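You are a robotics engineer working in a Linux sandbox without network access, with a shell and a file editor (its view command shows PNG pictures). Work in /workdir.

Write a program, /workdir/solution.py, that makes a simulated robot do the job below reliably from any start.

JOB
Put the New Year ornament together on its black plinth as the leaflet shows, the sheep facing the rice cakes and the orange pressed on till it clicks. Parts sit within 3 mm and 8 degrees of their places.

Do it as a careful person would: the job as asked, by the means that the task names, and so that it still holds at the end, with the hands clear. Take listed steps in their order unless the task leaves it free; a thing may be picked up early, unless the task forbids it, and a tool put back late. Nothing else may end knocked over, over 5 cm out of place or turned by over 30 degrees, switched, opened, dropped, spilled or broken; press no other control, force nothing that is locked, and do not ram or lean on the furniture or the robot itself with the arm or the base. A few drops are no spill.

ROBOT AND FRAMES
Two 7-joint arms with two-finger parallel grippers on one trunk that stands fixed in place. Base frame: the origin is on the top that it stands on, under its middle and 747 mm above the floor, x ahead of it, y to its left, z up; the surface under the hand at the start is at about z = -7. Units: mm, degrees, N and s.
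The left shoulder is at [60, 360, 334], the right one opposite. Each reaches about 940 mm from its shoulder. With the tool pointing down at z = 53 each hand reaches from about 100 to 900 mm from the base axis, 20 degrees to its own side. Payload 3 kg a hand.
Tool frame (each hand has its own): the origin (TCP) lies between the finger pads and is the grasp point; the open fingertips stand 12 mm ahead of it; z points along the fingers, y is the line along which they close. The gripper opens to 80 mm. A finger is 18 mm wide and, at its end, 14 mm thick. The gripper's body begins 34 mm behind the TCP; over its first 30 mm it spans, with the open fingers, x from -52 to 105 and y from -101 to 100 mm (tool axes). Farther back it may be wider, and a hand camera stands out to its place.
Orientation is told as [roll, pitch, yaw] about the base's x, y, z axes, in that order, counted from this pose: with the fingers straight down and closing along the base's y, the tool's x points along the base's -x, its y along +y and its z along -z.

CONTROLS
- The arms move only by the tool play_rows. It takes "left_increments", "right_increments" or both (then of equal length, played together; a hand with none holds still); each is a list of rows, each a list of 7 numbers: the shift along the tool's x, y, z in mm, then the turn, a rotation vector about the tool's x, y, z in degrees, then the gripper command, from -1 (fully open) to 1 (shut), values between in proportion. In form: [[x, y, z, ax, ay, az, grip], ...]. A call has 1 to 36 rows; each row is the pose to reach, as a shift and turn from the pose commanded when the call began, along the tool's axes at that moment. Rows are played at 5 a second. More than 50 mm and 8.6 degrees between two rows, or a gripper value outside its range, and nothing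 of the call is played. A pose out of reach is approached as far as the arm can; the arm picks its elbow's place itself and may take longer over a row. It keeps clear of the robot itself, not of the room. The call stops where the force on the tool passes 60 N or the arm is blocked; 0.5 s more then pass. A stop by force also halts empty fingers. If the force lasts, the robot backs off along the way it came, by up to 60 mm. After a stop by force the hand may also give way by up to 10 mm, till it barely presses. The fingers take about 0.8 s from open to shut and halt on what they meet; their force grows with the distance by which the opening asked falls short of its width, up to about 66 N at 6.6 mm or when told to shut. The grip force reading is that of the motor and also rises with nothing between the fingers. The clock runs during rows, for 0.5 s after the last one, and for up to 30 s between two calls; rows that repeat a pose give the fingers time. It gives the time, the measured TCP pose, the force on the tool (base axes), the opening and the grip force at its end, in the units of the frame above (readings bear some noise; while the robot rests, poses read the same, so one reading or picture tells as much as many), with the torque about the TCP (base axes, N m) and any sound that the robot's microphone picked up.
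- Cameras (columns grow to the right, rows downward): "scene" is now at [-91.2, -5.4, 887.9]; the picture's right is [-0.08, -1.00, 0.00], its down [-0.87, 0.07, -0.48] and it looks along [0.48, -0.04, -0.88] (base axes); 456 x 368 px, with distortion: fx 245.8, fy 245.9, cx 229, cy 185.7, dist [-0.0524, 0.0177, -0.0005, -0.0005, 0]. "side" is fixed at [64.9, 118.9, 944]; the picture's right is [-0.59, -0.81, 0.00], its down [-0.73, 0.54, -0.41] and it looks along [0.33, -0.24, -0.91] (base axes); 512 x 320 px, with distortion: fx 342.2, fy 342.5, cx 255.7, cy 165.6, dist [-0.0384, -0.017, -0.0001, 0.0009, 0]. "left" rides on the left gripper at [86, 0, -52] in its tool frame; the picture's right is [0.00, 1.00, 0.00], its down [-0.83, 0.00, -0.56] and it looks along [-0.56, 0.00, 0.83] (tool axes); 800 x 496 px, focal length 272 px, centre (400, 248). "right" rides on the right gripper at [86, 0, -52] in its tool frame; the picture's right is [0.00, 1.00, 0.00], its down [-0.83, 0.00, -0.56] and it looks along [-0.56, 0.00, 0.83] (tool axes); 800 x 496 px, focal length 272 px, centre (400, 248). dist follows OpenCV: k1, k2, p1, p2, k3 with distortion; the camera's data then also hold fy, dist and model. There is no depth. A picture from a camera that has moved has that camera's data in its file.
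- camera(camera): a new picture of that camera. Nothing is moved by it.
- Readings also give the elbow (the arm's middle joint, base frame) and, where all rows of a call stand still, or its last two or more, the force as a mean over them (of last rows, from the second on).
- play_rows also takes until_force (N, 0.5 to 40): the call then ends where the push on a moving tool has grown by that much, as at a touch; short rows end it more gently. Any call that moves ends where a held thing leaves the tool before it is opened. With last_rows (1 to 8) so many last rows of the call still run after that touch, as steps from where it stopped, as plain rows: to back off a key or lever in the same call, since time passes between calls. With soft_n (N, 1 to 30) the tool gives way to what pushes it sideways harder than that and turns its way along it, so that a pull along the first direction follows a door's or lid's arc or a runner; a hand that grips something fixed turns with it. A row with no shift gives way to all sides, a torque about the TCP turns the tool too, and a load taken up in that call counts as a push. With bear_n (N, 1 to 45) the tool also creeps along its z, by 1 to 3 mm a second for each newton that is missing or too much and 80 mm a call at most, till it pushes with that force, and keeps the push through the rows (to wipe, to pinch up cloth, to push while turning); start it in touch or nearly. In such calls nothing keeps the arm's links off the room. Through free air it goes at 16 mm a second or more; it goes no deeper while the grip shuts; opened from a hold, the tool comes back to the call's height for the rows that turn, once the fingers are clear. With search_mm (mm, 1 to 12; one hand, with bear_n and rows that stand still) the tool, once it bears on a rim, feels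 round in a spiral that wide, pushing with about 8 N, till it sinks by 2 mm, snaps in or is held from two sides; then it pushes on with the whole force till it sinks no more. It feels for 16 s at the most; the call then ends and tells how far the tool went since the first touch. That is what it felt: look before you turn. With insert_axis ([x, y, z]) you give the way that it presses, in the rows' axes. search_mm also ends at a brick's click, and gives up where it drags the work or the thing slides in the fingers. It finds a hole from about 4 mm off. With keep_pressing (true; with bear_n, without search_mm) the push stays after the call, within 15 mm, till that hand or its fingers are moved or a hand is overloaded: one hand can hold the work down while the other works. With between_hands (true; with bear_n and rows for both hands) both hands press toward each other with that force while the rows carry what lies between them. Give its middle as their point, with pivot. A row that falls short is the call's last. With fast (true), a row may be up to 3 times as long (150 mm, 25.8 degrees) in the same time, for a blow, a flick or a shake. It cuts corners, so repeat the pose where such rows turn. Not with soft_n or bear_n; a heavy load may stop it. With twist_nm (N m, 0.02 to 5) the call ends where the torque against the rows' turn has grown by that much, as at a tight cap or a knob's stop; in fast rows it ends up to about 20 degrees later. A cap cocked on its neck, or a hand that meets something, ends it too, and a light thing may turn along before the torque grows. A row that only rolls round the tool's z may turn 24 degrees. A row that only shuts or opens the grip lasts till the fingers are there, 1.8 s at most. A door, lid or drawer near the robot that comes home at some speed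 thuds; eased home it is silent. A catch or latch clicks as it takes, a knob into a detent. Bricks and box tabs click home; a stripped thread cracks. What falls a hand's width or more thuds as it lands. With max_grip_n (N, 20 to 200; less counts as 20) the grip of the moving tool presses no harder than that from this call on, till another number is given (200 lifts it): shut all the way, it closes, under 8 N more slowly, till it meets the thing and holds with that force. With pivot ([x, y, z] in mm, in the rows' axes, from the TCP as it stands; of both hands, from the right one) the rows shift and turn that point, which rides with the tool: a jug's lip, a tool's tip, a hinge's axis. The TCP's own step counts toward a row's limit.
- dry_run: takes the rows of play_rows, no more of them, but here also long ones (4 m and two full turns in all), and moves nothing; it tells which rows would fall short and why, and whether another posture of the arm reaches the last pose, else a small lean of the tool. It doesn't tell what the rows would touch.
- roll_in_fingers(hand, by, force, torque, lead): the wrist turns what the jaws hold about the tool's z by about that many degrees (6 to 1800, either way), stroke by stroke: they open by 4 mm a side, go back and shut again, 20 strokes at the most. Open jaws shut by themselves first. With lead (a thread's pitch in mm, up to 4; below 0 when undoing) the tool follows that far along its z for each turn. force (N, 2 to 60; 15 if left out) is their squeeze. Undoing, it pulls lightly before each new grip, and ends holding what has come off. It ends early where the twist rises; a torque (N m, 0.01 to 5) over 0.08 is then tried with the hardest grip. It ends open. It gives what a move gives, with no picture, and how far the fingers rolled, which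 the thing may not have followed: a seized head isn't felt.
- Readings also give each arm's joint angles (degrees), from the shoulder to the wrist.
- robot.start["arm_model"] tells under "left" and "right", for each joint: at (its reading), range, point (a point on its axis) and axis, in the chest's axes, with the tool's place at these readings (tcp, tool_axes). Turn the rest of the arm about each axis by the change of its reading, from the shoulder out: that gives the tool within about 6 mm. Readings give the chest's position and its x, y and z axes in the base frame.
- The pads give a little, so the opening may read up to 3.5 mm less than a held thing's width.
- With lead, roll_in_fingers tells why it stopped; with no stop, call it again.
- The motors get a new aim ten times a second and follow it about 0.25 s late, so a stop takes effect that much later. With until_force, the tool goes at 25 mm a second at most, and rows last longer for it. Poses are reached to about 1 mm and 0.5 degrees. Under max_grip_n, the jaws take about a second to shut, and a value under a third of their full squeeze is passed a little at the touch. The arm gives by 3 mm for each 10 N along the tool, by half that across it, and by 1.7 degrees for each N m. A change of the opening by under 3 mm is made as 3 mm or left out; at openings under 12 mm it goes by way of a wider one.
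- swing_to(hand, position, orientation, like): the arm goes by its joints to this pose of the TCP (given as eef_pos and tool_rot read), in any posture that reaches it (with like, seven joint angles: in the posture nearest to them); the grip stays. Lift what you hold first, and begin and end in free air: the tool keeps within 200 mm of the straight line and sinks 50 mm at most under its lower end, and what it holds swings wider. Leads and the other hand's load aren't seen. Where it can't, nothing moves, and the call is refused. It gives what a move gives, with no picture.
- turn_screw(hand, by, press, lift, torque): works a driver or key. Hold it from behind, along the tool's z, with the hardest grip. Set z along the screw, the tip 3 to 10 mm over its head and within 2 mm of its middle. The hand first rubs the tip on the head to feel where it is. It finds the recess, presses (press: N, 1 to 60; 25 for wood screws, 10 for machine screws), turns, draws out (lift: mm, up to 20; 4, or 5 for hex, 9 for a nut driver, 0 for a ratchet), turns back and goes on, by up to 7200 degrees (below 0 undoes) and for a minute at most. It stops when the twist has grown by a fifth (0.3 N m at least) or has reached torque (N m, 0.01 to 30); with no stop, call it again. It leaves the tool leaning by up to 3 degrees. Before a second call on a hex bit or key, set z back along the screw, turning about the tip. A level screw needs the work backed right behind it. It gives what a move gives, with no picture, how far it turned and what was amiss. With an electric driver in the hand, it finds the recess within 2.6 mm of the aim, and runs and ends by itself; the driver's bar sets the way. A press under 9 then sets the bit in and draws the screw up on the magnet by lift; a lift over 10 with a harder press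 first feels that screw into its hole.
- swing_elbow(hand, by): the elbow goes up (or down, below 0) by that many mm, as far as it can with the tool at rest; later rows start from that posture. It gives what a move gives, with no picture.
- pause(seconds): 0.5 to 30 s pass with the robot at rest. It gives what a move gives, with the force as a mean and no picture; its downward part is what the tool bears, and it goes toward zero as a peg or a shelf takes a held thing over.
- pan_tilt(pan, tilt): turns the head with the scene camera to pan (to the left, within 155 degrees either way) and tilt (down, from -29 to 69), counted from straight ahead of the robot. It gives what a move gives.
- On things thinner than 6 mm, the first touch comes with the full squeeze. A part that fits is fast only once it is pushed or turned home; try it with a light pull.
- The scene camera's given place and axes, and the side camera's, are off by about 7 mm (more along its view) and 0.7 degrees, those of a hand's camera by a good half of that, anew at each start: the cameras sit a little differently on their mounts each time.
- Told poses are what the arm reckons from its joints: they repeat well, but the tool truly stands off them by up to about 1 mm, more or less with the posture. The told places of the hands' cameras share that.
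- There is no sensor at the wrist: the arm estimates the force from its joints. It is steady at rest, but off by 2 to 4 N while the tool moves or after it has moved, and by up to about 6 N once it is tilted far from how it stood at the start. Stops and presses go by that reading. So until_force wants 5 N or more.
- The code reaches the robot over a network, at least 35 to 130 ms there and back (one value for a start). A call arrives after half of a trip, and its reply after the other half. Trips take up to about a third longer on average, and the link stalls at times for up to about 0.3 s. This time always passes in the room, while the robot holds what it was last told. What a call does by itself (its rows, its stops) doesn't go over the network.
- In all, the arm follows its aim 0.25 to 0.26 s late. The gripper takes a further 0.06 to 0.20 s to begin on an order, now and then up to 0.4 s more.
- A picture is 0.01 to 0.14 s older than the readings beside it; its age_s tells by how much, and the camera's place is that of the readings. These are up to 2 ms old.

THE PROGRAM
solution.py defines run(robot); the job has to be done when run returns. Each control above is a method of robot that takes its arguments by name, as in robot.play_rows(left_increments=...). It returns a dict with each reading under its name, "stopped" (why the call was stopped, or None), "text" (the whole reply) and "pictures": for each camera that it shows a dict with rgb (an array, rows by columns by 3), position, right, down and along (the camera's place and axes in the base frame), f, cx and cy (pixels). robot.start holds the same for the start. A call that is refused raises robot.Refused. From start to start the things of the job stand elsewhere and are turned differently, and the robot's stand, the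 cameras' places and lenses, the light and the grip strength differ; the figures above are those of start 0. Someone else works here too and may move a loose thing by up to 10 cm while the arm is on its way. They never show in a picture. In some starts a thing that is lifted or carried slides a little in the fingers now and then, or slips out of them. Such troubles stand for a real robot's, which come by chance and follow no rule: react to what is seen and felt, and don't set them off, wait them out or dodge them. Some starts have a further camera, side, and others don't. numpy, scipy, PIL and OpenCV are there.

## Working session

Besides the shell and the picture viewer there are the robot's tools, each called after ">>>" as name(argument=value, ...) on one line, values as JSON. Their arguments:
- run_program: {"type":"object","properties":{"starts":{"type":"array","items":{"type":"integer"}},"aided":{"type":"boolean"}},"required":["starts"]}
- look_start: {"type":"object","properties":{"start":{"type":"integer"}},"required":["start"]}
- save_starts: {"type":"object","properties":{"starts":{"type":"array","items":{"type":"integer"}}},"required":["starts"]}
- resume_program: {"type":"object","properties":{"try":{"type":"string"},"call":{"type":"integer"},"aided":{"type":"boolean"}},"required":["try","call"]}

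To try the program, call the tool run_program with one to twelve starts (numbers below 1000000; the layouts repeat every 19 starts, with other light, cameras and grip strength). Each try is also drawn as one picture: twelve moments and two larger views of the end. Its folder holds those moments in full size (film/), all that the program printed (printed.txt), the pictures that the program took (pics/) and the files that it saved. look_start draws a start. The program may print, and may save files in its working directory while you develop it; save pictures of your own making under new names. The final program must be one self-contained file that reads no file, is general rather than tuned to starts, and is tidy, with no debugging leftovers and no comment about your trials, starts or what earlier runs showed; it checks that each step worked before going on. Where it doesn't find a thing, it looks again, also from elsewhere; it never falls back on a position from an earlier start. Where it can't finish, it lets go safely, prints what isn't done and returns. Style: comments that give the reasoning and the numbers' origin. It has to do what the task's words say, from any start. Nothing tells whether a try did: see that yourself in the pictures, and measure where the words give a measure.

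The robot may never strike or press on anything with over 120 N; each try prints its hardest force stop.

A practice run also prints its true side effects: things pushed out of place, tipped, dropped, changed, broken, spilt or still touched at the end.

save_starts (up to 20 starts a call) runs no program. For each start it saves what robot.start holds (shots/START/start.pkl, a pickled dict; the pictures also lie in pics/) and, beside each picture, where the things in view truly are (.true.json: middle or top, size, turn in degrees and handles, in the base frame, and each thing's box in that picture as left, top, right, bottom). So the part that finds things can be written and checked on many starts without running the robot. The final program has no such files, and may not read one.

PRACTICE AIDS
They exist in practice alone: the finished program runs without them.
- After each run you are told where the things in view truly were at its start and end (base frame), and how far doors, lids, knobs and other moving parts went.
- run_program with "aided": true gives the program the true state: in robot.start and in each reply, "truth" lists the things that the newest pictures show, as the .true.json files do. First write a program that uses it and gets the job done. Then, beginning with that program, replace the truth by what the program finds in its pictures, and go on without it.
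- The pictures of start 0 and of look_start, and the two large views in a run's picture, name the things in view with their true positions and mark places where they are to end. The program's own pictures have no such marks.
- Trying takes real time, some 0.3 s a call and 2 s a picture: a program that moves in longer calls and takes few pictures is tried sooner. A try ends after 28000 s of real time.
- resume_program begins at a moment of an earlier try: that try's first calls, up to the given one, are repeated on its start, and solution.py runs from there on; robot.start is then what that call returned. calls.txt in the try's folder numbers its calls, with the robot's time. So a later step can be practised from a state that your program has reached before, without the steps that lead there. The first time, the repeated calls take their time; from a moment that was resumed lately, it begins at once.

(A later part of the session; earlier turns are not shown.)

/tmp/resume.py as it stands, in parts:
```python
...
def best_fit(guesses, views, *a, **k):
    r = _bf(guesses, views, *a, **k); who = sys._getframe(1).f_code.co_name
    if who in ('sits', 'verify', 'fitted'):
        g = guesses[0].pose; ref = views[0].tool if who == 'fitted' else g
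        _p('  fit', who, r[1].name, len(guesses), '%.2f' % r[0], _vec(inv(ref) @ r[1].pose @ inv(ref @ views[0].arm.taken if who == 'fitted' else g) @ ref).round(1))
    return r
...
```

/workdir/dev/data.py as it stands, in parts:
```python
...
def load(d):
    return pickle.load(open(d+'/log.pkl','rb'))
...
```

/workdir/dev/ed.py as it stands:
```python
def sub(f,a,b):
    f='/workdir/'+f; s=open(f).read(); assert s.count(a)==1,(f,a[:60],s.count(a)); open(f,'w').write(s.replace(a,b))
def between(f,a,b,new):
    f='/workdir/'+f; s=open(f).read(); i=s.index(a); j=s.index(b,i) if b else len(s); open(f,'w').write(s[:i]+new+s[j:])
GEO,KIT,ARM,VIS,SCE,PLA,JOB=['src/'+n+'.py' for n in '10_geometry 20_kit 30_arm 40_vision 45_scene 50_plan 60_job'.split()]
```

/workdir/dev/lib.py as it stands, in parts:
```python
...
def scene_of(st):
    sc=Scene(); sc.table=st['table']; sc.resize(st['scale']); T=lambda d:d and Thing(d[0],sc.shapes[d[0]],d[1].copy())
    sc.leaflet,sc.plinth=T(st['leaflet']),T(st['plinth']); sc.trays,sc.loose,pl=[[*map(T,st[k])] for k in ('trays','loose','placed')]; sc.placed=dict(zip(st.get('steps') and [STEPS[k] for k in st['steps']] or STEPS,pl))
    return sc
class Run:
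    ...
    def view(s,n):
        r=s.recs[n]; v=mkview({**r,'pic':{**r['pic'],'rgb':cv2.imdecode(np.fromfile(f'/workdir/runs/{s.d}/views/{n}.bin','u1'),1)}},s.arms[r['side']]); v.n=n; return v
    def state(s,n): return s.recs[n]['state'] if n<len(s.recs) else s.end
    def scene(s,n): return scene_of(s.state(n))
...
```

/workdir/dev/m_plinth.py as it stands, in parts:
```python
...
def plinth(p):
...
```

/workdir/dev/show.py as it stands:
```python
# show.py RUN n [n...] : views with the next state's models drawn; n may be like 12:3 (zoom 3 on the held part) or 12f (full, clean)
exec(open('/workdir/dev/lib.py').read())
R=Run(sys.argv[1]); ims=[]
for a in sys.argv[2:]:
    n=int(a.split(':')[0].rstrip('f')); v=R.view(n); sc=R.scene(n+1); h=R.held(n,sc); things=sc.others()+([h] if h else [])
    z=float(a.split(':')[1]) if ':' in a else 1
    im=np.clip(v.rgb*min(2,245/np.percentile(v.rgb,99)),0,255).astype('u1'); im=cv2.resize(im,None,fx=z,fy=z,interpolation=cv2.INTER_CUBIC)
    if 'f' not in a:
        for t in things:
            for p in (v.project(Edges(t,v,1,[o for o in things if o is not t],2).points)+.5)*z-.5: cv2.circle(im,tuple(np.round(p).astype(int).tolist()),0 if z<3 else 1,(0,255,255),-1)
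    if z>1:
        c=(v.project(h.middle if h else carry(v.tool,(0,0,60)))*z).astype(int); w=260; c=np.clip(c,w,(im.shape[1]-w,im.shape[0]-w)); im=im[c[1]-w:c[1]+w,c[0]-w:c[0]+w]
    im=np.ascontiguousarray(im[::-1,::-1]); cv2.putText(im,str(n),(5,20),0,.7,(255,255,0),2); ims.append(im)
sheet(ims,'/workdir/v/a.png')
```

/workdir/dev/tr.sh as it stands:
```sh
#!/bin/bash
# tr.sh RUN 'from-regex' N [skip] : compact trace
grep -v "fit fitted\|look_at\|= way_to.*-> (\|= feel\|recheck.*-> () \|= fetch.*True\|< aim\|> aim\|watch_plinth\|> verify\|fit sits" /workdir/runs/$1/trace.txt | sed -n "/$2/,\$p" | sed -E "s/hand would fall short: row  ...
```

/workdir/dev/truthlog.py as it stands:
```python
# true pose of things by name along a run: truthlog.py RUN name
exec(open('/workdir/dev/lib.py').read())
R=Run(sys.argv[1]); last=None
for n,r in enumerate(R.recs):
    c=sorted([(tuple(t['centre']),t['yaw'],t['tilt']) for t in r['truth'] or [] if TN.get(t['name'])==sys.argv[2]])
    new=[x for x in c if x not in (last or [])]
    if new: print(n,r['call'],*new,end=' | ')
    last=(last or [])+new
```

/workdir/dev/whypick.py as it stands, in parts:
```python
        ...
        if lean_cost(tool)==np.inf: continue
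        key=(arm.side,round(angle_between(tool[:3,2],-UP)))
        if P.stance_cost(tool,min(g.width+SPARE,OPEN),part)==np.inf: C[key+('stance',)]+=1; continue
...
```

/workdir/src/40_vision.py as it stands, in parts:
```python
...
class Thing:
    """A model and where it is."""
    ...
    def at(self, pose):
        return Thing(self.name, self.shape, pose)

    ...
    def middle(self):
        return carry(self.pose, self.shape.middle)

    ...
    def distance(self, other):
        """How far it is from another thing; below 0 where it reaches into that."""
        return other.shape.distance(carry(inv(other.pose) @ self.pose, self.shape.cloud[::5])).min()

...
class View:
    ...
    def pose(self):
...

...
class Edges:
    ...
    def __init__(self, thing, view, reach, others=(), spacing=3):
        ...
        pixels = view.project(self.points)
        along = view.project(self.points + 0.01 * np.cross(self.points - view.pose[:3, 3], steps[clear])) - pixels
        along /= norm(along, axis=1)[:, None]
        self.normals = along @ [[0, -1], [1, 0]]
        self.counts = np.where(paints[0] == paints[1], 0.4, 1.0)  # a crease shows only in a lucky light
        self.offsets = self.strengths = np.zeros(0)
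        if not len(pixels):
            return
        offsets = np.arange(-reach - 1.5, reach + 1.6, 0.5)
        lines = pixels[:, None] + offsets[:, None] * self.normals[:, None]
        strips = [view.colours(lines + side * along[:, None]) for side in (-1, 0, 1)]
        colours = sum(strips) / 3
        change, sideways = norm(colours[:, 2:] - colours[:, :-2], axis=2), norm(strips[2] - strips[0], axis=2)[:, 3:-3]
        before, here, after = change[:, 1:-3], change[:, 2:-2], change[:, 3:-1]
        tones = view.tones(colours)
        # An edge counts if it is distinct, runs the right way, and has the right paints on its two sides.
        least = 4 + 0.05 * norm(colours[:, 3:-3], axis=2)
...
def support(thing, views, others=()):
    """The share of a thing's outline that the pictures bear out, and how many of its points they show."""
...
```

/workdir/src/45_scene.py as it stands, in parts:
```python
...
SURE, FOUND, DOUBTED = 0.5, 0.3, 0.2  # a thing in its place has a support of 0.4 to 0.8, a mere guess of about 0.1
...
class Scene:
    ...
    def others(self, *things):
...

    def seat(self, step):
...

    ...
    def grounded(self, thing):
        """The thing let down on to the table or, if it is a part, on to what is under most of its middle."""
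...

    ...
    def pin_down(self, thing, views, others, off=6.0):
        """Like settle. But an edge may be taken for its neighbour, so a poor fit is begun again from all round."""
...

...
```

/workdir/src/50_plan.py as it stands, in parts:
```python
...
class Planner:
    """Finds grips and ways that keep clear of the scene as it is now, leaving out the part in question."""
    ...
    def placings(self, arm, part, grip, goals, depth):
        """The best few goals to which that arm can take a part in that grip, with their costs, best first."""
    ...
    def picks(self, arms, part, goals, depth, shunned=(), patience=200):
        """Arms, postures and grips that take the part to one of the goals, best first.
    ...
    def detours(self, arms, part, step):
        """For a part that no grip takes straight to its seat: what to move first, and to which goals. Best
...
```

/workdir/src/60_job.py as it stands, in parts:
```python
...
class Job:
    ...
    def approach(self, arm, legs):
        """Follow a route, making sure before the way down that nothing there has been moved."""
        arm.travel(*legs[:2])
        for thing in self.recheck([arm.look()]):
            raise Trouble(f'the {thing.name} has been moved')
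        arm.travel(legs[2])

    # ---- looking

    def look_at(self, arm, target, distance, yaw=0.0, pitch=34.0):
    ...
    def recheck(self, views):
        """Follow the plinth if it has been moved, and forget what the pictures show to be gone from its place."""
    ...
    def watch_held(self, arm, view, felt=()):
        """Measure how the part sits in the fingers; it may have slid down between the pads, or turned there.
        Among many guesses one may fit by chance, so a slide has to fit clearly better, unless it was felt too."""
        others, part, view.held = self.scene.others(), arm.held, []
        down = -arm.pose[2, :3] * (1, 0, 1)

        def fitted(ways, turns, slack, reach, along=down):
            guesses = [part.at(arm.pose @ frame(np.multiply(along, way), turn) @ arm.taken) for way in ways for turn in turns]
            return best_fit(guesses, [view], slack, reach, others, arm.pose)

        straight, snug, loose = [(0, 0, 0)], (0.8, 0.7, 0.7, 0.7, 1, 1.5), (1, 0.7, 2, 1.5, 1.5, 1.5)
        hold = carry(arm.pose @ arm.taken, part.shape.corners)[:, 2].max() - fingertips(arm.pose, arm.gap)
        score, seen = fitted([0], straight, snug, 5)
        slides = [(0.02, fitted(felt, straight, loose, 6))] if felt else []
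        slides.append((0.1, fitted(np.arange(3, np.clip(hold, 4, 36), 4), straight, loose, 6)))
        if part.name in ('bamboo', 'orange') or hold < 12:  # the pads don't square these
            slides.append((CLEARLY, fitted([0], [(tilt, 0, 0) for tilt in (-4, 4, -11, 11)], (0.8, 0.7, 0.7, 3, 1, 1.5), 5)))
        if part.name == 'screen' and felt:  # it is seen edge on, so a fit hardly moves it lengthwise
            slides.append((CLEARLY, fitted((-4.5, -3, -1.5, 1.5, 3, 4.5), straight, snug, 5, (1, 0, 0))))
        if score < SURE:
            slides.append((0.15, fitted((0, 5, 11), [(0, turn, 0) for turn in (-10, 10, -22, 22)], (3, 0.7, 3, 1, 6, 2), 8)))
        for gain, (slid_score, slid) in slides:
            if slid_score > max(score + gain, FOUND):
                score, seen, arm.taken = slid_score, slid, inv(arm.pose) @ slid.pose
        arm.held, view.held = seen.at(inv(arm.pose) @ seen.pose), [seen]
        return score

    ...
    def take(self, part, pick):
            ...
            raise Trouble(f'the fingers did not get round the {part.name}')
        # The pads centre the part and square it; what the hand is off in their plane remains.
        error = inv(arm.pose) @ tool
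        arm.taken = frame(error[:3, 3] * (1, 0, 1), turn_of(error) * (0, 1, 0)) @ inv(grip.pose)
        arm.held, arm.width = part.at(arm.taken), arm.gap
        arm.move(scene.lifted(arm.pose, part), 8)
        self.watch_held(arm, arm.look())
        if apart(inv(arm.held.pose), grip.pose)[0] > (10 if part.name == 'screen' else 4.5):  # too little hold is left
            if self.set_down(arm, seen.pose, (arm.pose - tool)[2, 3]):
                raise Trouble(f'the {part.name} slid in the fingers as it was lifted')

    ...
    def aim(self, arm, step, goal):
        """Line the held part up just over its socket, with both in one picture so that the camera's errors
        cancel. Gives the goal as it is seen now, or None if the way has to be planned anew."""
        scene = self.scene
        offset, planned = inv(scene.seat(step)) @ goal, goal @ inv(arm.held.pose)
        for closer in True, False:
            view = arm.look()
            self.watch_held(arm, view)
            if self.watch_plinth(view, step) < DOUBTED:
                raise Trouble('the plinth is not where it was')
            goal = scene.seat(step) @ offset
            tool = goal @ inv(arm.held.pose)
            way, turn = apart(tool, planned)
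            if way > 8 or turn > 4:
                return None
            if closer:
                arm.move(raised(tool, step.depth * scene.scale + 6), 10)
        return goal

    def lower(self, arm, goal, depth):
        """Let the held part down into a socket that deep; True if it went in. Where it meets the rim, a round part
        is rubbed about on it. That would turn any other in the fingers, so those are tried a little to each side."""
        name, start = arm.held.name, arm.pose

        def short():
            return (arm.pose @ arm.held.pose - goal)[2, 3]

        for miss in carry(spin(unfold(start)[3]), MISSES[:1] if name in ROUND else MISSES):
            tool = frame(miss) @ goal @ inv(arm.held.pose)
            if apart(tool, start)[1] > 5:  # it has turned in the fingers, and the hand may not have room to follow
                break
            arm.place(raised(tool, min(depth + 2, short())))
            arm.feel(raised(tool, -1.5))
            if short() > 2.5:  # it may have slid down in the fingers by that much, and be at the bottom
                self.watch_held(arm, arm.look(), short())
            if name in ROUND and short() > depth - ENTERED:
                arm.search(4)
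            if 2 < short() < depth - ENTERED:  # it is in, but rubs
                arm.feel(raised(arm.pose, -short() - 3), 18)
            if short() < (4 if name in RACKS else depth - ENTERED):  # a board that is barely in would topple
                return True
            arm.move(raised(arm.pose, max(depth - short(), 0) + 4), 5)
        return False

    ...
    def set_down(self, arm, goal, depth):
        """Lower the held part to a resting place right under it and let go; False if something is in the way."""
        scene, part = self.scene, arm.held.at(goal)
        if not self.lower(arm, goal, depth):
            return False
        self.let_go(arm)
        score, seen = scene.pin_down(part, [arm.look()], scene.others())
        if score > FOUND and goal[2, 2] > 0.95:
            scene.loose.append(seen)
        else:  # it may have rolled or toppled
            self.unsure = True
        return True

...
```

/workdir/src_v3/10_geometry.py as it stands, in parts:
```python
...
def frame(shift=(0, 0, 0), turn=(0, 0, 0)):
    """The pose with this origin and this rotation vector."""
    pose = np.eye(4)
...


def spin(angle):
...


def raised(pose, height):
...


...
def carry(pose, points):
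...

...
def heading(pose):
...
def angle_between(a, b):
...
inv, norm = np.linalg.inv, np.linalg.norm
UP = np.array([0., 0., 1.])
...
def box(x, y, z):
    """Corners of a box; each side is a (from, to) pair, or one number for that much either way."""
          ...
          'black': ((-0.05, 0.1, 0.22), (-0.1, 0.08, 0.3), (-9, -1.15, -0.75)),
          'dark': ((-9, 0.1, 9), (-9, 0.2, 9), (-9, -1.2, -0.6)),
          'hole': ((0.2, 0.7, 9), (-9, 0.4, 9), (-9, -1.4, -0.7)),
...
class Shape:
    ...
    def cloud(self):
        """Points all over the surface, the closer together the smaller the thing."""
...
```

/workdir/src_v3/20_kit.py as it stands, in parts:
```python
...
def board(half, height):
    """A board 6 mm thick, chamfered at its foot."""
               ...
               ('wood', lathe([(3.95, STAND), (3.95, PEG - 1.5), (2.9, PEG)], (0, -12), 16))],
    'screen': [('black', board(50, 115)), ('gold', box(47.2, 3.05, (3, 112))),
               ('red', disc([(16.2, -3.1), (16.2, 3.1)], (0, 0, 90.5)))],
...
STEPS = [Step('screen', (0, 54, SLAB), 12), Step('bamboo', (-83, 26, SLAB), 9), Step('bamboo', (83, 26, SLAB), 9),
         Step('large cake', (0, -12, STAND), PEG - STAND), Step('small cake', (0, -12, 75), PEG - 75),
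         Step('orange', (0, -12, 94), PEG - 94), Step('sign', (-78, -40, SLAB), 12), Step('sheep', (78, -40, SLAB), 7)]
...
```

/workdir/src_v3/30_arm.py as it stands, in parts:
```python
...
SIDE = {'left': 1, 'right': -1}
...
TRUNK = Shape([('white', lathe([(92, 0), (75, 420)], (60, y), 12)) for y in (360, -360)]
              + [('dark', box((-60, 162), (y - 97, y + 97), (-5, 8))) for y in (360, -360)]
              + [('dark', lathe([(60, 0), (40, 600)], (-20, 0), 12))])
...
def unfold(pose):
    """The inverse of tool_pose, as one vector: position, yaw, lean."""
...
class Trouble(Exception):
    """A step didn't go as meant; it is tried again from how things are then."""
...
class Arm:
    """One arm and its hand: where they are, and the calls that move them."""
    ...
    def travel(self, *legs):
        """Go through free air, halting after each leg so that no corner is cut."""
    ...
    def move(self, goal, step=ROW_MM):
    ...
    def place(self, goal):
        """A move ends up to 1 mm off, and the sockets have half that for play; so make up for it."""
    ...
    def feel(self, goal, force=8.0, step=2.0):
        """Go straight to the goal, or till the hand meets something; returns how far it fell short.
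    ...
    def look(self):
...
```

```bash
cd /workdir && export OMP_NUM_THREADS=1 OPENBLAS_NUM_THREADS=1; cat > /tmp/e.py <<'E'
exec(open('/workdir/dev/ed.py').read())
sub(GEO,"""          'dark': (""","""          'gloss': ((-0.15, 0.1, 0.22), (-0.15, 0.15, 0.3), (-9, -0.5, 9)),  # black lacquer that may mirror a lamp
          'dark': (""")
sub(KIT,"""    'screen': [('black', board(50, 115)), ('gold',""","""    'screen': [('black', board(50, 114.9)), ('gloss', box(50, 3, (114.9, 115))), ('gold',""")
sub(VIS,"""        offsets = np.arange(-reach - 1.5""","""        self.counts /= cKDTree(pixels).query_ball_point(pixels, spacing / 3, return_length=True)  # edges may coincide
        offsets = np.arange(-reach - 1.5""")
sub(JOB,"""        for gain, (slid_score, slid) in slides:
""","""        shown = support(seen, [view], others)[1]
        for gain, (slid_score, slid) in slides:
            # A guess that hides much of its outline behind the fingers has proved so much less.
            slid_score = DOUBTED + (slid_score - DOUBTED) * min(1, support(slid, [view], others)[1] / (shown + 1))
""")
E
python3 /tmp/e.py; (python3 dev/heldtest.py 013_start{2,7,9} 014_start{7,11,12,13,14,15} > /tmp/a.txt &  python3 dev/heldtest.py 016_start{16,17,18,19,20,21,22,23} > /tmp/b.txt; wait); cat /tmp/a.txt /tmp/b.txt | sed -E 's/ +/ /g' | grep "BAD\|screen\|pct"
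```

```text
3_start2 31 screen score 0.45 true [-6.1 0. 0.7] tilt 7 err [-5.7 0.5 0.7] est tilt 1 gap 5.9 BAD
3_start2 48 bamboo score 0.65 true [-2.1 0.1 1.9] tilt 90 err [-2.4 -0.5 1.1] est tilt 90 gap 16.8 BAD
3_start2 52 bamboo score 0.06 true [ 1.8 -1.6 8.4] tilt 8 err [ 4.2 -2. 5.2] est tilt 1 gap 8.0 BAD
3_start2 95 sheep score 0.37 true [1.6 0.7 5.3] tilt 12 err [ 2.7 1.1 -0.8] est tilt 12 gap 20.6 BAD
3_start7 21 screen score 0.62 true [-0.2 -0. 21.5] tilt 0 err [ 0.4 -0.3 -0.5] est tilt 0 gap 4.8 
3_start9 77 sign score 0.46 true [ 1.2 -0. -2.5] tilt 0 err [ 0.8 0.2 -2.5] est tilt 0 gap 5.7 BAD
4_start14 86 sheep score 0.31 true [-1.4 -0.1 2.7] tilt 15 err [-1.1 -0.2 2.3] est tilt 14 gap 19.5 BAD
4_start14 87 sheep score 0.19 true [-1.4 0.5 3.8] tilt 15 err [-1.6 0.3 3.7] est tilt 14 gap 19.5 BAD
4_start14 88 sheep score 0.19 true [-1.5 0.2 3.3] tilt 15 err [-1.7 0.2 3.1] est tilt 14 gap 19.5 BAD
4_start14 89 sheep score 0.22 true [-1.8 0.1 2.7] tilt 15 err [-2.2 0.3 2.5] est tilt 14 gap 19.5 BAD
4_start14 90 sheep score 0.19 true [-1.4 -0.2 2.7] tilt 15 err [-1.7 -0. 2.4] est tilt 14 gap 19.5 BAD
4_start15 22 screen score 0.29 true [ 3.1 0.9 -0.2] tilt 0 err [ 2.9 0.6 -0. ] est tilt 0 gap 6.0 BAD
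4_start15 23 screen score 0.27 true [ 3.1 0.6 -1. ] tilt 0 err [ 3. 0.3 -0.7] est tilt 0 gap 6.0 BAD
4_start15 24 screen score 0.25 true [ 3.3 0.8 -0.7] tilt 0 err [ 3.2 0.6 -0.5] est tilt 0 gap 6.0 BAD
4_start15 25 screen score 0.24 true [ 4. -0.1 -0.6] tilt 0 err [ 3.7 -0.3 -0.5] est tilt 0 gap 6.0 BAD
4_start15 26 screen score 0.25 true [ 3.1 0.6 -0.5] tilt 0 err [ 3. 0.3 -0.2] est tilt 0 gap 6.0 BAD
screen 41 score pct [0.25 0.41 0.48 0.54] bad 6
bamboo 75 score pct [0.46 0.49 0.55 0.59] bad 2
large cake 32 score pct [0.35 0.38 0.48 0.53] bad 0
small cake 32 score pct [0.17 0.22 0.41 0.47] bad 0
orange 34 score pct [0.2 0.24 0.33 0.41] bad 0
sign 33 score pct [0.45 0.46 0.69 0.78] bad 1
sheep 50 score pct [0.29 0.31 0.35 0.39] bad 6
6_start16 25 screen score 0.39 true [-6.6 0.2 28.5] tilt 0 err [-0.2 0.6 1.1] est tilt 1 gap 4.4 
6_start16 26 screen score 0.51 true [-7.6 -4.3 28.1] tilt 4 err [-0.5 0.2 0.9] est tilt 4 gap 4.2 
6_start16 27 screen score 0.58 true [-8.5 -3.1 28.8] tilt 7 err [-0.6 0.3 1.9] est tilt 6 gap 4.2 
6_start16 28 screen score 0.57 true [-7.9 -3.9 28.7] tilt 7 err [-0.3 -0.3 1.6] est tilt 6 gap 4.2 
6_start16 29 screen score 0.55 true [-7.2 -3.2 28.7] tilt 3 err [0. 0.2 1.5] est tilt 3 gap 4.2 
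6_start16 30 screen score 0.47 true [-6.8 -2.5 28.8] tilt 3 err [0.2 1. 1.6] est tilt 3 gap 4.2 
screen 38 score pct [0.3 0.3 0.37 0.48] bad 0
bamboo 65 score pct [0.25 0.41 0.49 0.58] bad 0
large cake 28 score pct [0.16 0.21 0.36 0.49] bad 0
small cake 28 score pct [0.26 0.3 0.34 0.4 ] bad 0
orange 28 score pct [0.19 0.22 0.36 0.42] bad 0
sign 31 score pct [0.45 0.56 0.65 0.76] bad 0
sheep 31 score pct [0.25 0.25 0.36 0.43] bad 0
```

```bash
cd /workdir && export OMP_NUM_THREADS=1 OPENBLAS_NUM_THREADS=1; python3 dev/whypick.py 016_start21 89 sheep 2>&1 | tail -n +3; python3 dev/show.py 016_start21 86f 87f
```

```text
[('plinth', array([289., -93.,  44.])), ('sign tray', array([364., 157.,   5.])), ('screen tray', array([ 319., -361.,    5.])), ('screen', array([ 275., -145.,   69.])), ('bamboo', array([ 361., -139.,   52.])), ('bamboo', array([204., -97.,  52.])), ('large cake', array([292., -82.,  56.])), ('small cake', array([292., -82.,  76.])), ('orange', array([292., -82.,  97.])), ('sign', array([373., -75.,  44.]))]
Traceback (most recent call last):
  File "/workdir/dev/whypick.py", line 7, in <module>
    part=[t for t in sc.loose if t.name==name][0]; step=[s for s in STEPS if s not in sc.placed][0]; P=Planner(sc,part)
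         ~~~~~~~~~~~~~~~~~~~~~~~~~~~~~~~~~~~~~^^^
IndexError: list index out of range
```

View /workdir/v/a.png

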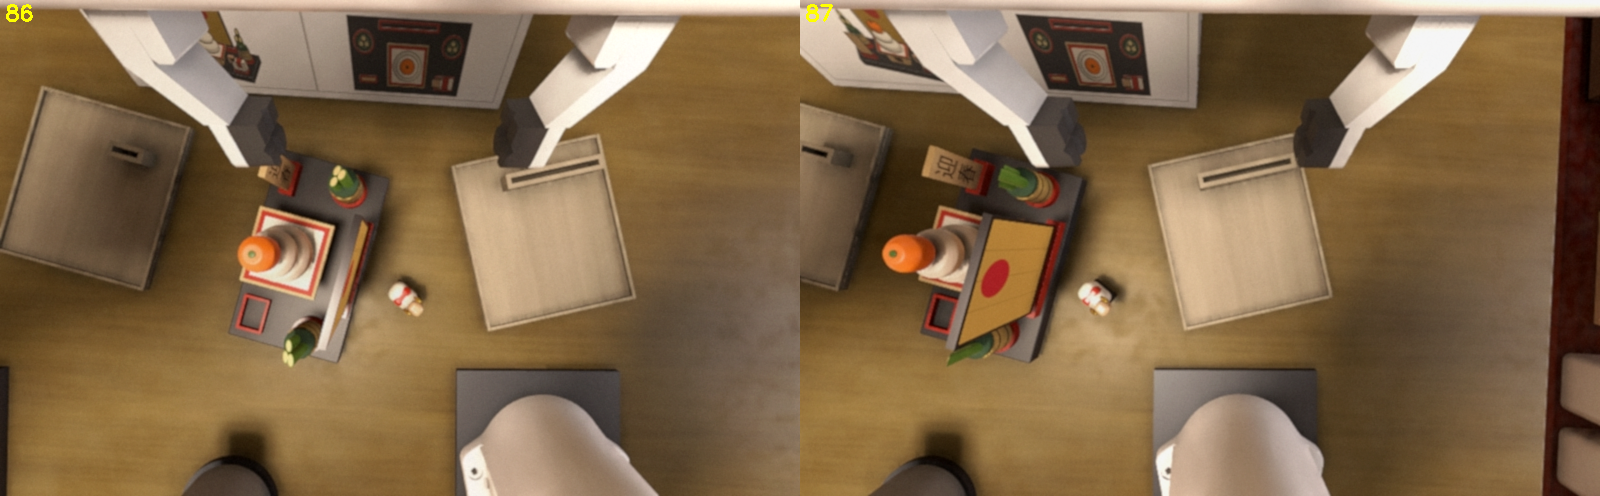

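```bash
cd /workdir && export OMP_NUM_THREADS=1 OPENBLAS_NUM_THREADS=1; sed -i 's/^part=\[t for t in sc.loose/if len(sys.argv)>4: x,y,a=map(float,sys.argv[4:7]); sc.loose=[t for t in sc.loose if t.name!=name]+[sc.grounded(sc.new(name).at(frame((x,y,0))@spin(a)))]\n&/' dev/whypick.py; sed -i 's/key=(arm.side,round(angle_between(tool\[:3,2\],-UP)))/key=(arm.side,round(angle_between(tool[:3,2],-UP)))+(() if name in ROUND else (round(unfold(tool)[3]),))/' dev/whypick.py; python3 dev/whypick.py 016_start21 89 sheep 244 -199 51 2>&1 | tail -n +4 | tr '\n' ' '
```

```text
('left', 0, -129, 'stance') 6 ('left', 0, -39, 'stance') 4 ('left', 0, 51, 'stance') 6 ('left', 0, 141, 'stance') 4 ('left', 15, -129, 'stance') 12 ('left', 15, -39, 'stance') 8 ('left', 15, 51, 'nopost') 6 ('left', 15, 51, 'stance') 6 ('left', 15, 141, 'stance') 8 ('left', 30, -129, 'stance') 12 ('left', 30, -39, 'stance') 8 ('left', 30, 51, 'stance') 12 ('left', 30, 141, 'stance') 8 ('left', 45, -129, 'stance') 12 ('left', 45, -39, 'stance') 8 ('left', 45, 51, 'stance') 12 ('left', 45, 141, 'stance') 8 ('left', 60, -129, 'stance') 12 ('left', 60, -39, 'stance') 10 ('left', 60, 51, 'stance') 12 ('left', 60, 141, 'stance') 10 ('right', 0, -129, 'stance') 6 ('right', 0, -39, 'stance') 4 ('right', 0, 51, 'stance') 6 ('right', 0, 141, 'stance') 4 ('right', 15, -129, 'stance') 12 ('right', 15, -39, 'stance') 8 ('right', 15, 51, 'route-limit[3]') 6 ('right', 15, 51, 'stance') 6 ('right', 15, 141, 'stance') 8 ('right', 30, -129, 'stance') 12 ('right', 30, -39, 'stance') 8 ('right', 30, 51, 'stance') 12 ('right', 30, 141, 'stance') 8 ('right', 45, -129, 'stance') 12 ('right', 45, -39, 'stance') 8 ('right', 45, 51, 'stance') 12 ('right', 45, 141, 'stance') 8 ('right', 60, -129, 'stance') 12 ('right', 60, -39, 'stance')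 10 ('right', 60, 51, 'stance') 12 ('right', 60, 141, 'stance') 10 
```

```bash
cd /workdir && export OMP_NUM_THREADS=1 OPENBLAS_NUM_THREADS=1; cat > /tmp/t.py <<'E'
exec(open('/workdir/dev/lib.py').read())
for d in sys.argv[1:]:
    R=Run(d); n=[k for k,r in enumerate(R.recs) if r['held']][0]
    sc=R.scene(n-3); part=[t for t in sc.loose if t.name=='screen'][0]; vs=[R.view(n-2),R.view(n-1)]
    s,t=sc.pin_down(part,vs,sc.others(part),4); tr=[x for x in R.recs[n-1]['truth'] if x['name']=='gold screen'][0]
    out='%s take %.2f last %.2f err %s |'%(d[4:],s,support(t,vs[1:],sc.others(part))[0],(carry(inv(t.pose),tr['centre'])-t.shape.middle).round(1))
    for m in n,n+2:
        r=R.recs[m]; sc=R.scene(m); v=R.view(m); h=Thing('screen',sc.shapes['screen'],r['pose']@R.recs[n]['held'][1])
        s0,t0=best_fit([h],[v],(0.8, 0.7, 0.7, 0.7, 1, 1.5),5,sc.others(),v.tool)
        s1,t1=best_fit([h.at(raised(h.pose,-s)) for s in range(7,36,4)],[v],(1,.7,2,1.5,1.5,1.5),6,sc.others(),v.tool)
        out+=' %.2f vs %.2f (%2.0f mm, shown %.2f)'%(s0,s1,h.pose[2,3]-t1.pose[2,3],support(t1,[v],sc.others())[1]/support(t0,[v],sc.others())[1])
    print(out)
E
python3 /tmp/t.py 013_start{2,7,9} 014_start{7,11,12,13,14,15} 016_start{16,17,18,19,20,21,22,23} 2>&1 | tail -20
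```

```text
start2 take 0.72 last 0.69 err [-0.9 -0.4 -0.3] | 0.77 vs 0.59 ( 6 mm, shown 1.07) 0.74 vs 0.50 (15 mm, shown 0.89)
start7 take 0.70 last 0.65 err [-0.1  0.5  0.7] | 0.38 vs 0.68 (22 mm, shown 0.89) 0.02 vs 0.06 (35 mm, shown 0.79)
start9 take 0.55 last 0.54 err [ 0.1 -0.4  0.5] | 0.68 vs 0.54 ( 7 mm, shown 1.06) 0.57 vs 0.52 (35 mm, shown 0.57)
start7 take 0.66 last 0.65 err [-0.1  0.7  1.1] | 0.73 vs 0.55 ( 6 mm, shown 0.95) 0.49 vs 0.37 ( 7 mm, shown 0.94)
start11 take 0.63 last 0.58 err [-1.4 -0.3  0.9] | 0.70 vs 0.67 ( 7 mm, shown 0.87) 0.51 vs 0.45 (23 mm, shown 1.05)
start12 take 0.72 last 0.67 err [-0.1  0.1  1. ] | 0.54 vs 0.57 (11 mm, shown 0.81) 0.40 vs 0.33 ( 7 mm, shown 1.08)
start13 take 0.47 last 0.46 err [0.7 0.3 1.7] | 0.68 vs 0.60 (11 mm, shown 1.12) 0.42 vs 0.41 ( 7 mm, shown 1.15)
start14 take 0.62 last 0.62 err [-0.  -0.3  0.3] | 0.69 vs 0.54 (27 mm, shown 0.62) 0.55 vs 0.34 (31 mm, shown 0.51)
start15 take 0.41 last 0.37 err [ 0.8  0.5 -0.1] | 0.25 vs 0.24 ( 7 mm, shown 1.08) 0.27 vs 0.26 ( 7 mm, shown 1.11)
start16 take 0.52 last 0.49 err [-0.4  0.7  0.3] | 0.15 vs 0.52 (28 mm, shown 0.54) 0.08 vs 0.34 (27 mm, shown 0.66)
start17 take 0.54 last 0.51 err [-0.2  0.7  1. ] | 0.38 vs 0.33 (11 mm, shown 0.89) 0.30 vs 0.27 ( 7 mm, shown 0.95)
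start18 take 0.74 last 0.66 err [ 0.2 -0.2 -0.5] | 0.66 vs 0.49 ( 6 mm, shown 0.78) 0.63 vs 0.41 (11 mm, shown 1.05)
start19 take 0.55 last 0.51 err [-0.8  0.6 -1.3] | 0.47 vs 0.46 ( 7 mm, shown 0.86) 0.52 vs 0.51 (11 mm, shown 0.91)
start20 take 0.58 last 0.54 err [ 0.4 -0.5  0.5] | 0.53 vs 0.37 ( 7 mm, shown 1.20) 0.37 vs 0.30 ( 7 mm, shown 1.10)
start21 take 0.67 last 0.68 err [0.5 0.1 0.5] | 0.78 vs 0.55 (11 mm, shown 0.94) 0.51 vs 0.30 (11 mm, shown 1.06)
start22 take 0.65 last 0.61 err [-0.8 -1.1 -0.3] | 0.57 vs 0.46 ( 7 mm, shown 1.04) 0.30 vs 0.24 (10 mm, shown 1.03)
start23 take 0.59 last 0.49 err [ 0.4 -0.6  0.9] | 0.58 vs 0.48 (11 mm, shown 0.99) 0.35 vs 0.34 (11 mm, shown 0.89)
```

```bash
cd /workdir && export OMP_NUM_THREADS=1 OPENBLAS_NUM_THREADS=1; cat > /tmp/e.py <<'E'
exec(open('/workdir/dev/ed.py').read())
sub(JOB,"min(1, support(slid, [view], others)[1] / (shown + 1))","min(1, 1.3 * support(slid, [view], others)[1] / (shown + 1))")
sub(JOB,'''        arm.travel(*legs[:2])
        for thing in self.recheck([arm.look()]):
            raise Trouble(f'the {thing.name} has been moved')
''','''        arm.travel(*legs[:2])
        view, held = arm.look(), arm.held
        if held and self.watch_held(arm, view) and norm(arm.held.middle - held.middle) > 15:
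            raise Trouble(f'the {held.name} has slid in the fingers')
        for thing in self.recheck([view]):
            raise Trouble(f'the {thing.name} has been moved')
''')
sub(JOB,"arm.move(raised(tool, step.depth * scene.scale + 6), 10)","arm.feel(raised(tool, step.depth * scene.scale + 6), step=4)")
sub(JOB,'''            arm.place(raised(tool, min(depth + 2, short())))
            arm.feel(raised(tool, -1.5))
            if short() > 2.5:  # it may have slid down in the fingers by that much, and be at the bottom
                self.watch_held(arm, arm.look(), short())
''','''            arm.place(raised(tool, np.clip(depth + 2, short() - 6, short())))
            arm.feel(raised(tool, -1.5))
            if short() > 2.5:  # it may have slid down in the fingers, and so be at the bottom or on the rim
                self.watch_held(arm, arm.look(), [way for way in (short(), short() - depth) if way > 2.5])
''')
sub(JOB,'''        if not self.lower(arm, goal, depth):
            return False
''','''        arm.feel(raised(goal @ inv(arm.held.pose), depth + 6), step=4)
        if not self.lower(arm, goal, depth):
            return False
''')
sub(JOB,"self.set_down(arm, seen.pose, (arm.pose - tool)[2, 3])","self.set_down(arm, seen.pose, (arm.pose @ arm.held.pose - seen.pose)[2, 3] - 6)")
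E
python3 /tmp/e.py; python3 dev/heldtest.py 014_start14 016_start16 | sed -E 's/ +/ /g' | grep "BAD\|sheep\|screen" ; W=170 dev/tr.sh 016_start19 'do screen' 12;  python3 dev/truthlog.py 016_start19 'screen tray' | cut -c1-300; W=170 dev/tr.sh 016_start17 'do sheep' 40 | grep -v "play\|settle"
```

```text
4_start14 86 sheep score 0.48 true [-1.4 -0.1 2.7] tilt 15 err [-0.9 -0.2 0.7] est tilt 15 gap 19.5 
4_start14 87 sheep score 0.34 true [-1.4 0.5 3.8] tilt 15 err [-1. 0.1 1.7] est tilt 15 gap 19.5 
4_start14 88 sheep score 0.31 true [-1.5 0.2 3.3] tilt 15 err [-1. 0.2 1.4] est tilt 15 gap 19.5 
4_start14 89 sheep score 0.32 true [-1.8 0.1 2.7] tilt 15 err [-1.3 0.1 0.7] est tilt 15 gap 19.5 
4_start14 90 sheep score 0.31 true [-1.4 -0.2 2.7] tilt 15 err [-1. -0.1 0.7] est tilt 15 gap 19.5 
6_start16 25 screen score 0.45 true [-6.6 0.2 28.5] tilt 0 err [-0.2 0.6 1.1] est tilt 1 gap 4.4 
6_start16 26 screen score 0.51 true [-7.6 -4.3 28.1] tilt 4 err [-0.5 0.2 0.9] est tilt 4 gap 4.2 
6_start16 27 screen score 0.58 true [-8.5 -3.1 28.8] tilt 7 err [-0.6 0.3 1.9] est tilt 6 gap 4.2 
6_start16 28 screen score 0.57 true [-7.9 -3.9 28.7] tilt 7 err [-0.3 -0.3 1.6] est tilt 6 gap 4.2 
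6_start16 29 screen score 0.55 true [-7.2 -3.2 28.7] tilt 3 err [0. 0.2 1.5] est tilt 3 gap 4.2 
6_start16 30 screen score 0.47 true [-6.8 -2.5 28.8] tilt 3 err [0.2 1. 1.6] est tilt 3 gap 4.2 
screen 11 score pct [0.45 0.46 0.5 0.54] bad 0
sheep 6 score pct [0.31 0.31 0.32 0.33] bad 0
 76 45 > do screen
 80 46 > take screen[ 474.8 -355.2 0.3 -1.4 -0.9 99.1] Pick(right [ 1 -30 0 137 0 73 82.] grip[ 0 0 82.9 180 0 0 0 ] w5.6)
 83 46 settle screen (view19) 0.66 [-0.19 1.78 -0.04 1.23 0.01 -0.37]
 85 46 settle screen (view19, view20) 0.52 [-0.07 2.09 0.01 1.36 -0.01 -0.18]
 87 46 play r 9 [-0.4 0.1 25.8 -0.2 0 -0.3 0.5] uf8.0 | pos [473.0, -354.5, 83.0] F [1.5, 2.0, 0.1] gap 20.2 0.0 | 
 88 46 play r 2 [ 0 0 0 0 0 0 1.] {} | pos [473.0, -354.5, 83.0] F [1.4, 2.0, 0.3] gap 5.5 37.8 | 
 90 47 = watch_held right view21 -> 0.51 [ 0.48 0.17 82.91 -179.87 0.15 -0.3 0 ]
 90 47 > insert right screen
 95 47 = recheck (view22) -> (screen tray[ 399.1 -337.6 -6.4 0.1 0 8.9]) 
 95 47 ! bring the screen tray has been moved
 95 47 ! insert the screen tray has been moved
 95 47 > look_round
2 14 ((409.0, -346.0, 4.0), -81.0, 0) | 58 239 ((413.0, -352.0, 4.0), -81.0, 0) | 
 306 79 > do sheep
 306 79 = fetch sheep[ 269.8 -448.6 6.7 92.6 1.3 0.9] ((0, [315.3 -18.5 15.6 -66.8 0 0 0 ]), (1.80, [ 314.9 -18.7 17.1 -66.8 67.7 -158.1 0 ]), (2.10, [ 315 -18.7 17.6 -66
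 306 96 = fetch sheep[ 269.8 -448.6 6.7 92.6 1.3 0.9] () -> False 
 311 98 > take sheep[ 269.8 -448.6 6.7 92.6 1.3 0.9] Pick(right [-44 -30 0 137 0 73 45.] grip[ -3.3 6.1 29.5 -90 -60 0 0 ] w40.1)
 322 98 = watch_held right view79 -> 0.59 [ -2.96 6.38 30.14 -90.63 -60.33 -0.3 0 ]
 322 98 > put_down right [315.3 -18.5 15.6 -66.8 0 0 0 ] [36]
 328 98 = bring right [36] -> [ 270.1 138 14.1 -125.3 -50.7 -71.2 0 ] 
 329 99 = watch_held right view81 -> 0.58 [ -2.97 6.21 30.23 -90.48 -60.3 -0.4 0 ]
 329 99 > lower right [ 270.1 138 14.1 -125.3 -50.7 -71.2 0 ] 17.35
 333 99 < lower -> True 
 336 99 > look_round
 346 102 = find sheep map -> (0.55, sheep[269.8 137.6 10.9 77.1 42.7 42.1]) 
 346 102 = fetch sheep[269.8 137.6 10.9 77.1 42.7 42.1] ((0, [315.3 -18.5 15.6 -66.8 0 0 0 ]), (1.80, [ 314.9 -18.7 17.1 -66.8 67.7 -158.1 0 ]), (2.10, [ 315 -18.7 17.6 -
 350 187 > take sheep[269.8 137.6 10.9 77.1 42.7 42.1] Pick(right [ 57 -30 0 137 0 73 -87.] grip[ -3.3 7.8 30.5 90 -60 0 0 ] w40.1)
 361 188 = watch_held right view89 -> 0.39 [ -3.51 8.4 30.64 89.22 -60.04 0.23 0 ]
 361 188 > put_down right [315.3 -18.5 15.6 -66.8 0 0 0 ] [26]
 367 189 = bring right [26] -> [213.3 120.9 2.3 113.2 0 0 0 ] 
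 368 189 = watch_held right view91 -> 0.42 [ -3.73 8.41 30.31 88.52 -60.65 0.47 0 ]
 368 189 > lower right [213.3 120.9 2.3 113.2 0 0 0 ] 17.35
 371 189 < lower -> True 
 380 192 > take sheep[213.4 122.3 2 0 0 -66.8] Pick(left [ 58 -30 0 137 0 73 -188.] grip[ 3.7 0 28.9 180 0 15 0 ] w21.1)
 391 193 = watch_held left view96 -> 0.38 [ 3.94 0.07 28.41 -179.96 0.01 15.3 0 ]
 391 193 > insert left sheep
 397 193 = bring left ((0, [315.3 -18.5 15.6 -66.8 0 0 0 ]), (1.80, [ 314.9 -18.7 17.1 -66.8 67.7 -158.1 0 ]), (2.10, [ 315 -18.7 17.6 -66.8 66.5 -155.4 0 ]), (2.40, [ 31
```

```bash
cd /workdir && export OMP_NUM_THREADS=1 OPENBLAS_NUM_THREADS=1; cat > dev/mc.py <<'E'
# mc.py mode seed n : planner Monte-Carlo. mode part: the step's part is moved; mode plinth: the plinth is moved first
exec(open('/workdir/dev/lib.py').read())
import os
st=pickle.load(open('/workdir/shots/0/start.pkl','rb')); arms=[Arm(NS(start=st),s) for s in SIDE]
F='/workdir/dev/layouts.pkl'
if not os.path.exists(F):
    L={}
    for d in sorted(glob.glob('/workdir/runs/01[2346]_*')):
        R=Run(d.split('/')[-1]); n=[k for k,r in enumerate(R.recs) if r['held']][0]; s=R.state(n-3)
        if len(s['loose'])==8: L[int(d.split('start')[1])%19]=s
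    pickle.dump(L,open(F,'wb'))
L=pickle.load(open(F,'rb'))
def free(sc,t,others):
    pts=carry(t.pose,t.shape.cloud[::3]); pts=pts[pts[:,2]>t.bottom+1.5]
    if TRUNK.distance(pts).min()<5 or pts[:,0].min()<90: return False
    for o in others+[Thing('easel',sc.shapes['easel'],sc.leaflet.pose)]:
        if o.shape.distance(carry(inv(o.pose),pts)).min()<1: return False
    return True
def shove(sc,t,rng):
    for _ in range(50):
        c=t.at(frame(carry(spin(rng.uniform(0,360)),(rng.uniform(45,100),0,0)))@t.pose)
        if free(sc,c,sc.others(t)) and abs(sc.grounded(c).bottom-c.bottom)<2.5: t.pose=c.pose; return True
def solve(sc,step):
    log=''
    for attempt in range(4):
        c=[t for t in sc.loose if t.name==step.name]
        for part in c:
            if next(Planner(sc,part).picks(arms,part,sc.goals(step),step.depth*sc.scale),None):
                sc.loose.remove(part); return log
        pk=None
        for part in c:
            for o,goals in Planner(sc,part).detours(arms,part,step):
                pk=goals and next(Planner(sc,o).picks(arms,o,goals,17),None)
                if pk: break
            if pk: break
        if not pk: break
        o.pose=Planner(sc,o).placings(pk.arm,o,pk.grip,goals,17)[0][1]; log+='[%s]'%o.name[:3]
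    sc.loose.remove(c[0]); return log+'NONE'
def case(mode,seed):
    rng=np.random.default_rng(seed); S=rng.choice(sorted(L)); sc=scene_of(L[S])
    if mode=='plinth': shove(sc,sc.plinth,rng); return S,sc,STEPS
    k=rng.choice([1,2,3,4,5,7,7])
    for step in STEPS[:k]:
        sc.loose.remove([t for t in sc.loose if t.name==step.name][0]); sc.placed[step]=Thing(step.name,sc.shapes[step.name],sc.seat(step))
    shove(sc,[t for t in sc.loose if t.name==STEPS[k].name][0],rng); return S,sc,[STEPS[k]]
if __name__=='__main__' and len(sys.argv)>2:
  for seed in eval(sys.argv[2]):
    t0=time.time(); S,sc,steps=case(sys.argv[1],seed); out=[]
    for step in steps:
        at=[t for t in sc.loose if t.name==step.name][0].middle[:2].round(); r=solve(sc,step); sc.placed[step]=Thing(step.name,sc.shapes[step.name],sc.seat(step))
        if r: out.append(f'{step.name} {at} {r}')
    print(seed,'L%d'%S,'plinth',sc.plinth.middle[:2].round(),round(heading(sc.plinth.pose)),'; '.join(out) or 'ok',round(time.time()-t0),flush=True)
E
python3 -c "
import sys; sys.argv=['x']
exec(open('dev/mc.py').read()); print(sorted(L))"; (timeout 560 python3 dev/mc.py part 'range(200)' > /tmp/a.txt 2>&1 & timeout 560 python3 dev/mc.py plinth 'range(60)' > /tmp/b.txt 2>&1; wait); wc -l /tmp/a.txt /tmp/b.txt; grep -v " ok " /tmp/a.txt; echo; grep -v " ok " /tmp/b.txt
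```

```text
[0, 1, 2, 3, 4, 7, 9, 11, 12, 13, 14, 15, 16, 17, 18]
  41 /tmp/a.txt
   6 /tmp/b.txt
  47 total
2 L16 plinth [285. 115.] 17 bamboo [ 185. -283.] [bam] 60
9 L9 plinth [250. -52.] 103 sheep [ 267. -224.] [she] 90
13 L17 plinth [ 311. -102.] 113 sheep [ 322. -539.] [she] 74
14 L2 plinth [287. -88.] 165 sheep [ 238. -189.] NONE 3
28 L13 plinth [240. -75.] -145 sheep [ 314. -396.] [she] 98
30 L1 plinth [216.  79.] 108 bamboo [247. 437.] [bam] 92
40 L12 plinth [261.  -6.] -127 sheep [ 159. -136.] NONE 11

1 L11 plinth [331. -68.] 83 sheep [ 367. -395.] [she] 104
2 L16 plinth [224. 156.] 17 screen [ 294. -154.] [scr][scr][scr][scr]NONE 160
4 L14 plinth [338.  23.] -177 bamboo [293. 368.] [bam] 51
5 L14 plinth [296. -84.] -177 bamboo [293. 368.] [bam] 38
```

```bash
cd /workdir && pgrep -fa python | head; ls dev/layouts.pkl; grep -n "def postures" -A 10 src/50_plan.py; grep -c "" src/*
```

```text
dev/layouts.pkl
106:    def postures(self, arm, tool):
107-        """Postures high over the table from which the arm may come down to that pose."""
108-        x, y, _ = backed(tool, 150)[:3, 3] - arm.shoulder
109-        bearing = np.clip(np.degrees(np.arctan2(y, x)), -75, 75)
110-        for elbow, turns in itertools.product((0, 30, -30), (0, 360, -360)):
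111-            joints = arm.posture(bearing, unfold(tool)[3] + turns, elbow)
112-            if arm.model.limits[0, 6] + 10 < joints[6] < arm.model.limits[1, 6] - 10:
113-                yield joints
114-
115-    def placings(self, arm, part, grip, goals, depth):
116-        """The best few goals to which that arm can take a part in that grip, with their costs, best first."""
src/10_geometry.py:173
src/20_kit.py:93
src/30_arm.py:267
src/40_vision.py:297
src/45_scene.py:174
src/50_plan.py:228
src/60_job.py:574
```

```bash
cd /workdir && export OMP_NUM_THREADS=1 OPENBLAS_NUM_THREADS=1; cat > /tmp/t.py <<'E'
import sys; a=sys.argv[1:]; sys.argv=['x']
exec(open('dev/mc.py').read())
import cProfile,pstats
S,sc,steps=case(a[0],int(a[1])); step=steps[0]; part=[t for t in sc.loose if t.name==step.name][0]
C=collections.Counter(); r0=Planner.route
def route(self,arm,joints,start,goal,gap,held=None,lowest=0):
    t=time.time(); r=r0(self,arm,joints,start,goal,gap,held,lowest); k=(arm.side,'carry' if held else 'fetch',bool(r),round(unfold(goal)[3]),round(angle_between(goal[:3,2],-UP)/10)*10); C[k]+=1; return r
Planner.route=route
pr=cProfile.Profile(); pr.enable(); print(next(Planner(sc,part).picks(arms,part,sc.goals(step),step.depth*sc.scale),None)); pr.disable()
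print(sorted(C.items()))
if len(a)>2: pstats.Stats(pr).sort_stats('cumtime').print_stats(16)
E
python3 /tmp/t.py part 9 p | cut -c1-1500 | sed -E 's/ +/ /g' > /tmp/a.txt & python3 /tmp/t.py plinth 2 > /tmp/b.txt; wait; cat /tmp/a.txt /tmp/b.txt
```

```text
None
[(('left', 'carry', False, 103, 10), 24), (('left', 'fetch', False, -132, 20), 15), (('left', 'fetch', True, -132, 0), 15), (('right', 'fetch', False, -132, 0), 15), (('right', 'fetch', False, -132, 20), 15), (('right', 'fetch', False, 48, 0), 15), (('right', 'fetch', False, 48, 20), 15)]
 5772826 function calls (5770197 primitive calls) in 9.534 seconds

 Ordered by: cumulative time
 List reduced from 256 to 16 due to restriction <16>

 ncalls tottime percall cumtime percall filename:lineno(function)
 568/1 0.000 0.000 8.672 8.672 {built-in method builtins.next}
 1 0.011 0.011 8.672 8.672 /workdir/src/50_plan.py:140(picks)
 114 0.003 0.000 5.495 0.048 /tmp/t.py:6(route)
 114 0.014 0.000 5.467 0.048 /workdir/src/50_plan.py:86(route)
 9075 0.612 0.000 4.967 0.001 /workdir/src/30_arm.py:140(hand_clearance)
 562 0.016 0.000 3.158 0.006 /workdir/src/50_plan.py:71(clear)
 816 0.079 0.000 2.809 0.003 /workdir/src/50_plan.py:57(stance_cost)
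 15 0.000 0.000 2.791 0.186 /workdir/src/50_plan.py:126(carries)
 12072 2.157 0.000 2.609 0.000 /workdir/src/30_arm.py:134(near)
 31182 0.795 0.000 1.794 0.000 /workdir/src/10_geometry.py:147(distance)
51746/51346 0.022 0.000 1.577 0.000 {built-in method builtins.sorted}
 112 0.000 0.000 1.550 0.014 /workdir/src/50_plan.py:144(<lambda>)
 112 0.001 0.000 1.550 0.014 /workdir/src/50_plan.py:115(placings)
 180 0.007 0.000 1.548 0.009 /workdir/src/50_plan.py:117(rated)
 281 0.002 0.000 1.501 0.005 /workdir/src/50_plan.py:79(reach)
 281 0.215 0.001 1.333 0.005 /workdir/src/30_arm.py:95(follow)


None
[(('left', 'carry', False, 17, 0), 36), (('left', 'carry', False, 17, 20), 66), (('left', 'carry', False, 17, 30), 21), (('left', 'fetch', False, -109, 30), 21), (('left', 'fetch', True, -109, 0), 36), (('left', 'fetch', True, -109, 10), 33), (('left', 'fetch', True, -109, 20), 33), (('left', 'fetch', True, -109, 30), 21), (('right', 'carry', False, -163, 20), 33), (('right', 'carry', False, -163, 30), 21), (('right', 'fetch', False, 71, 0), 36), (('right', 'fetch', False, 71, 20), 33), (('right', 'fetch', False, 71, 30), 21), (('right', 'fetch', True, 71, 10), 33), (('right', 'fetch', True, 71, 30), 21)]
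```

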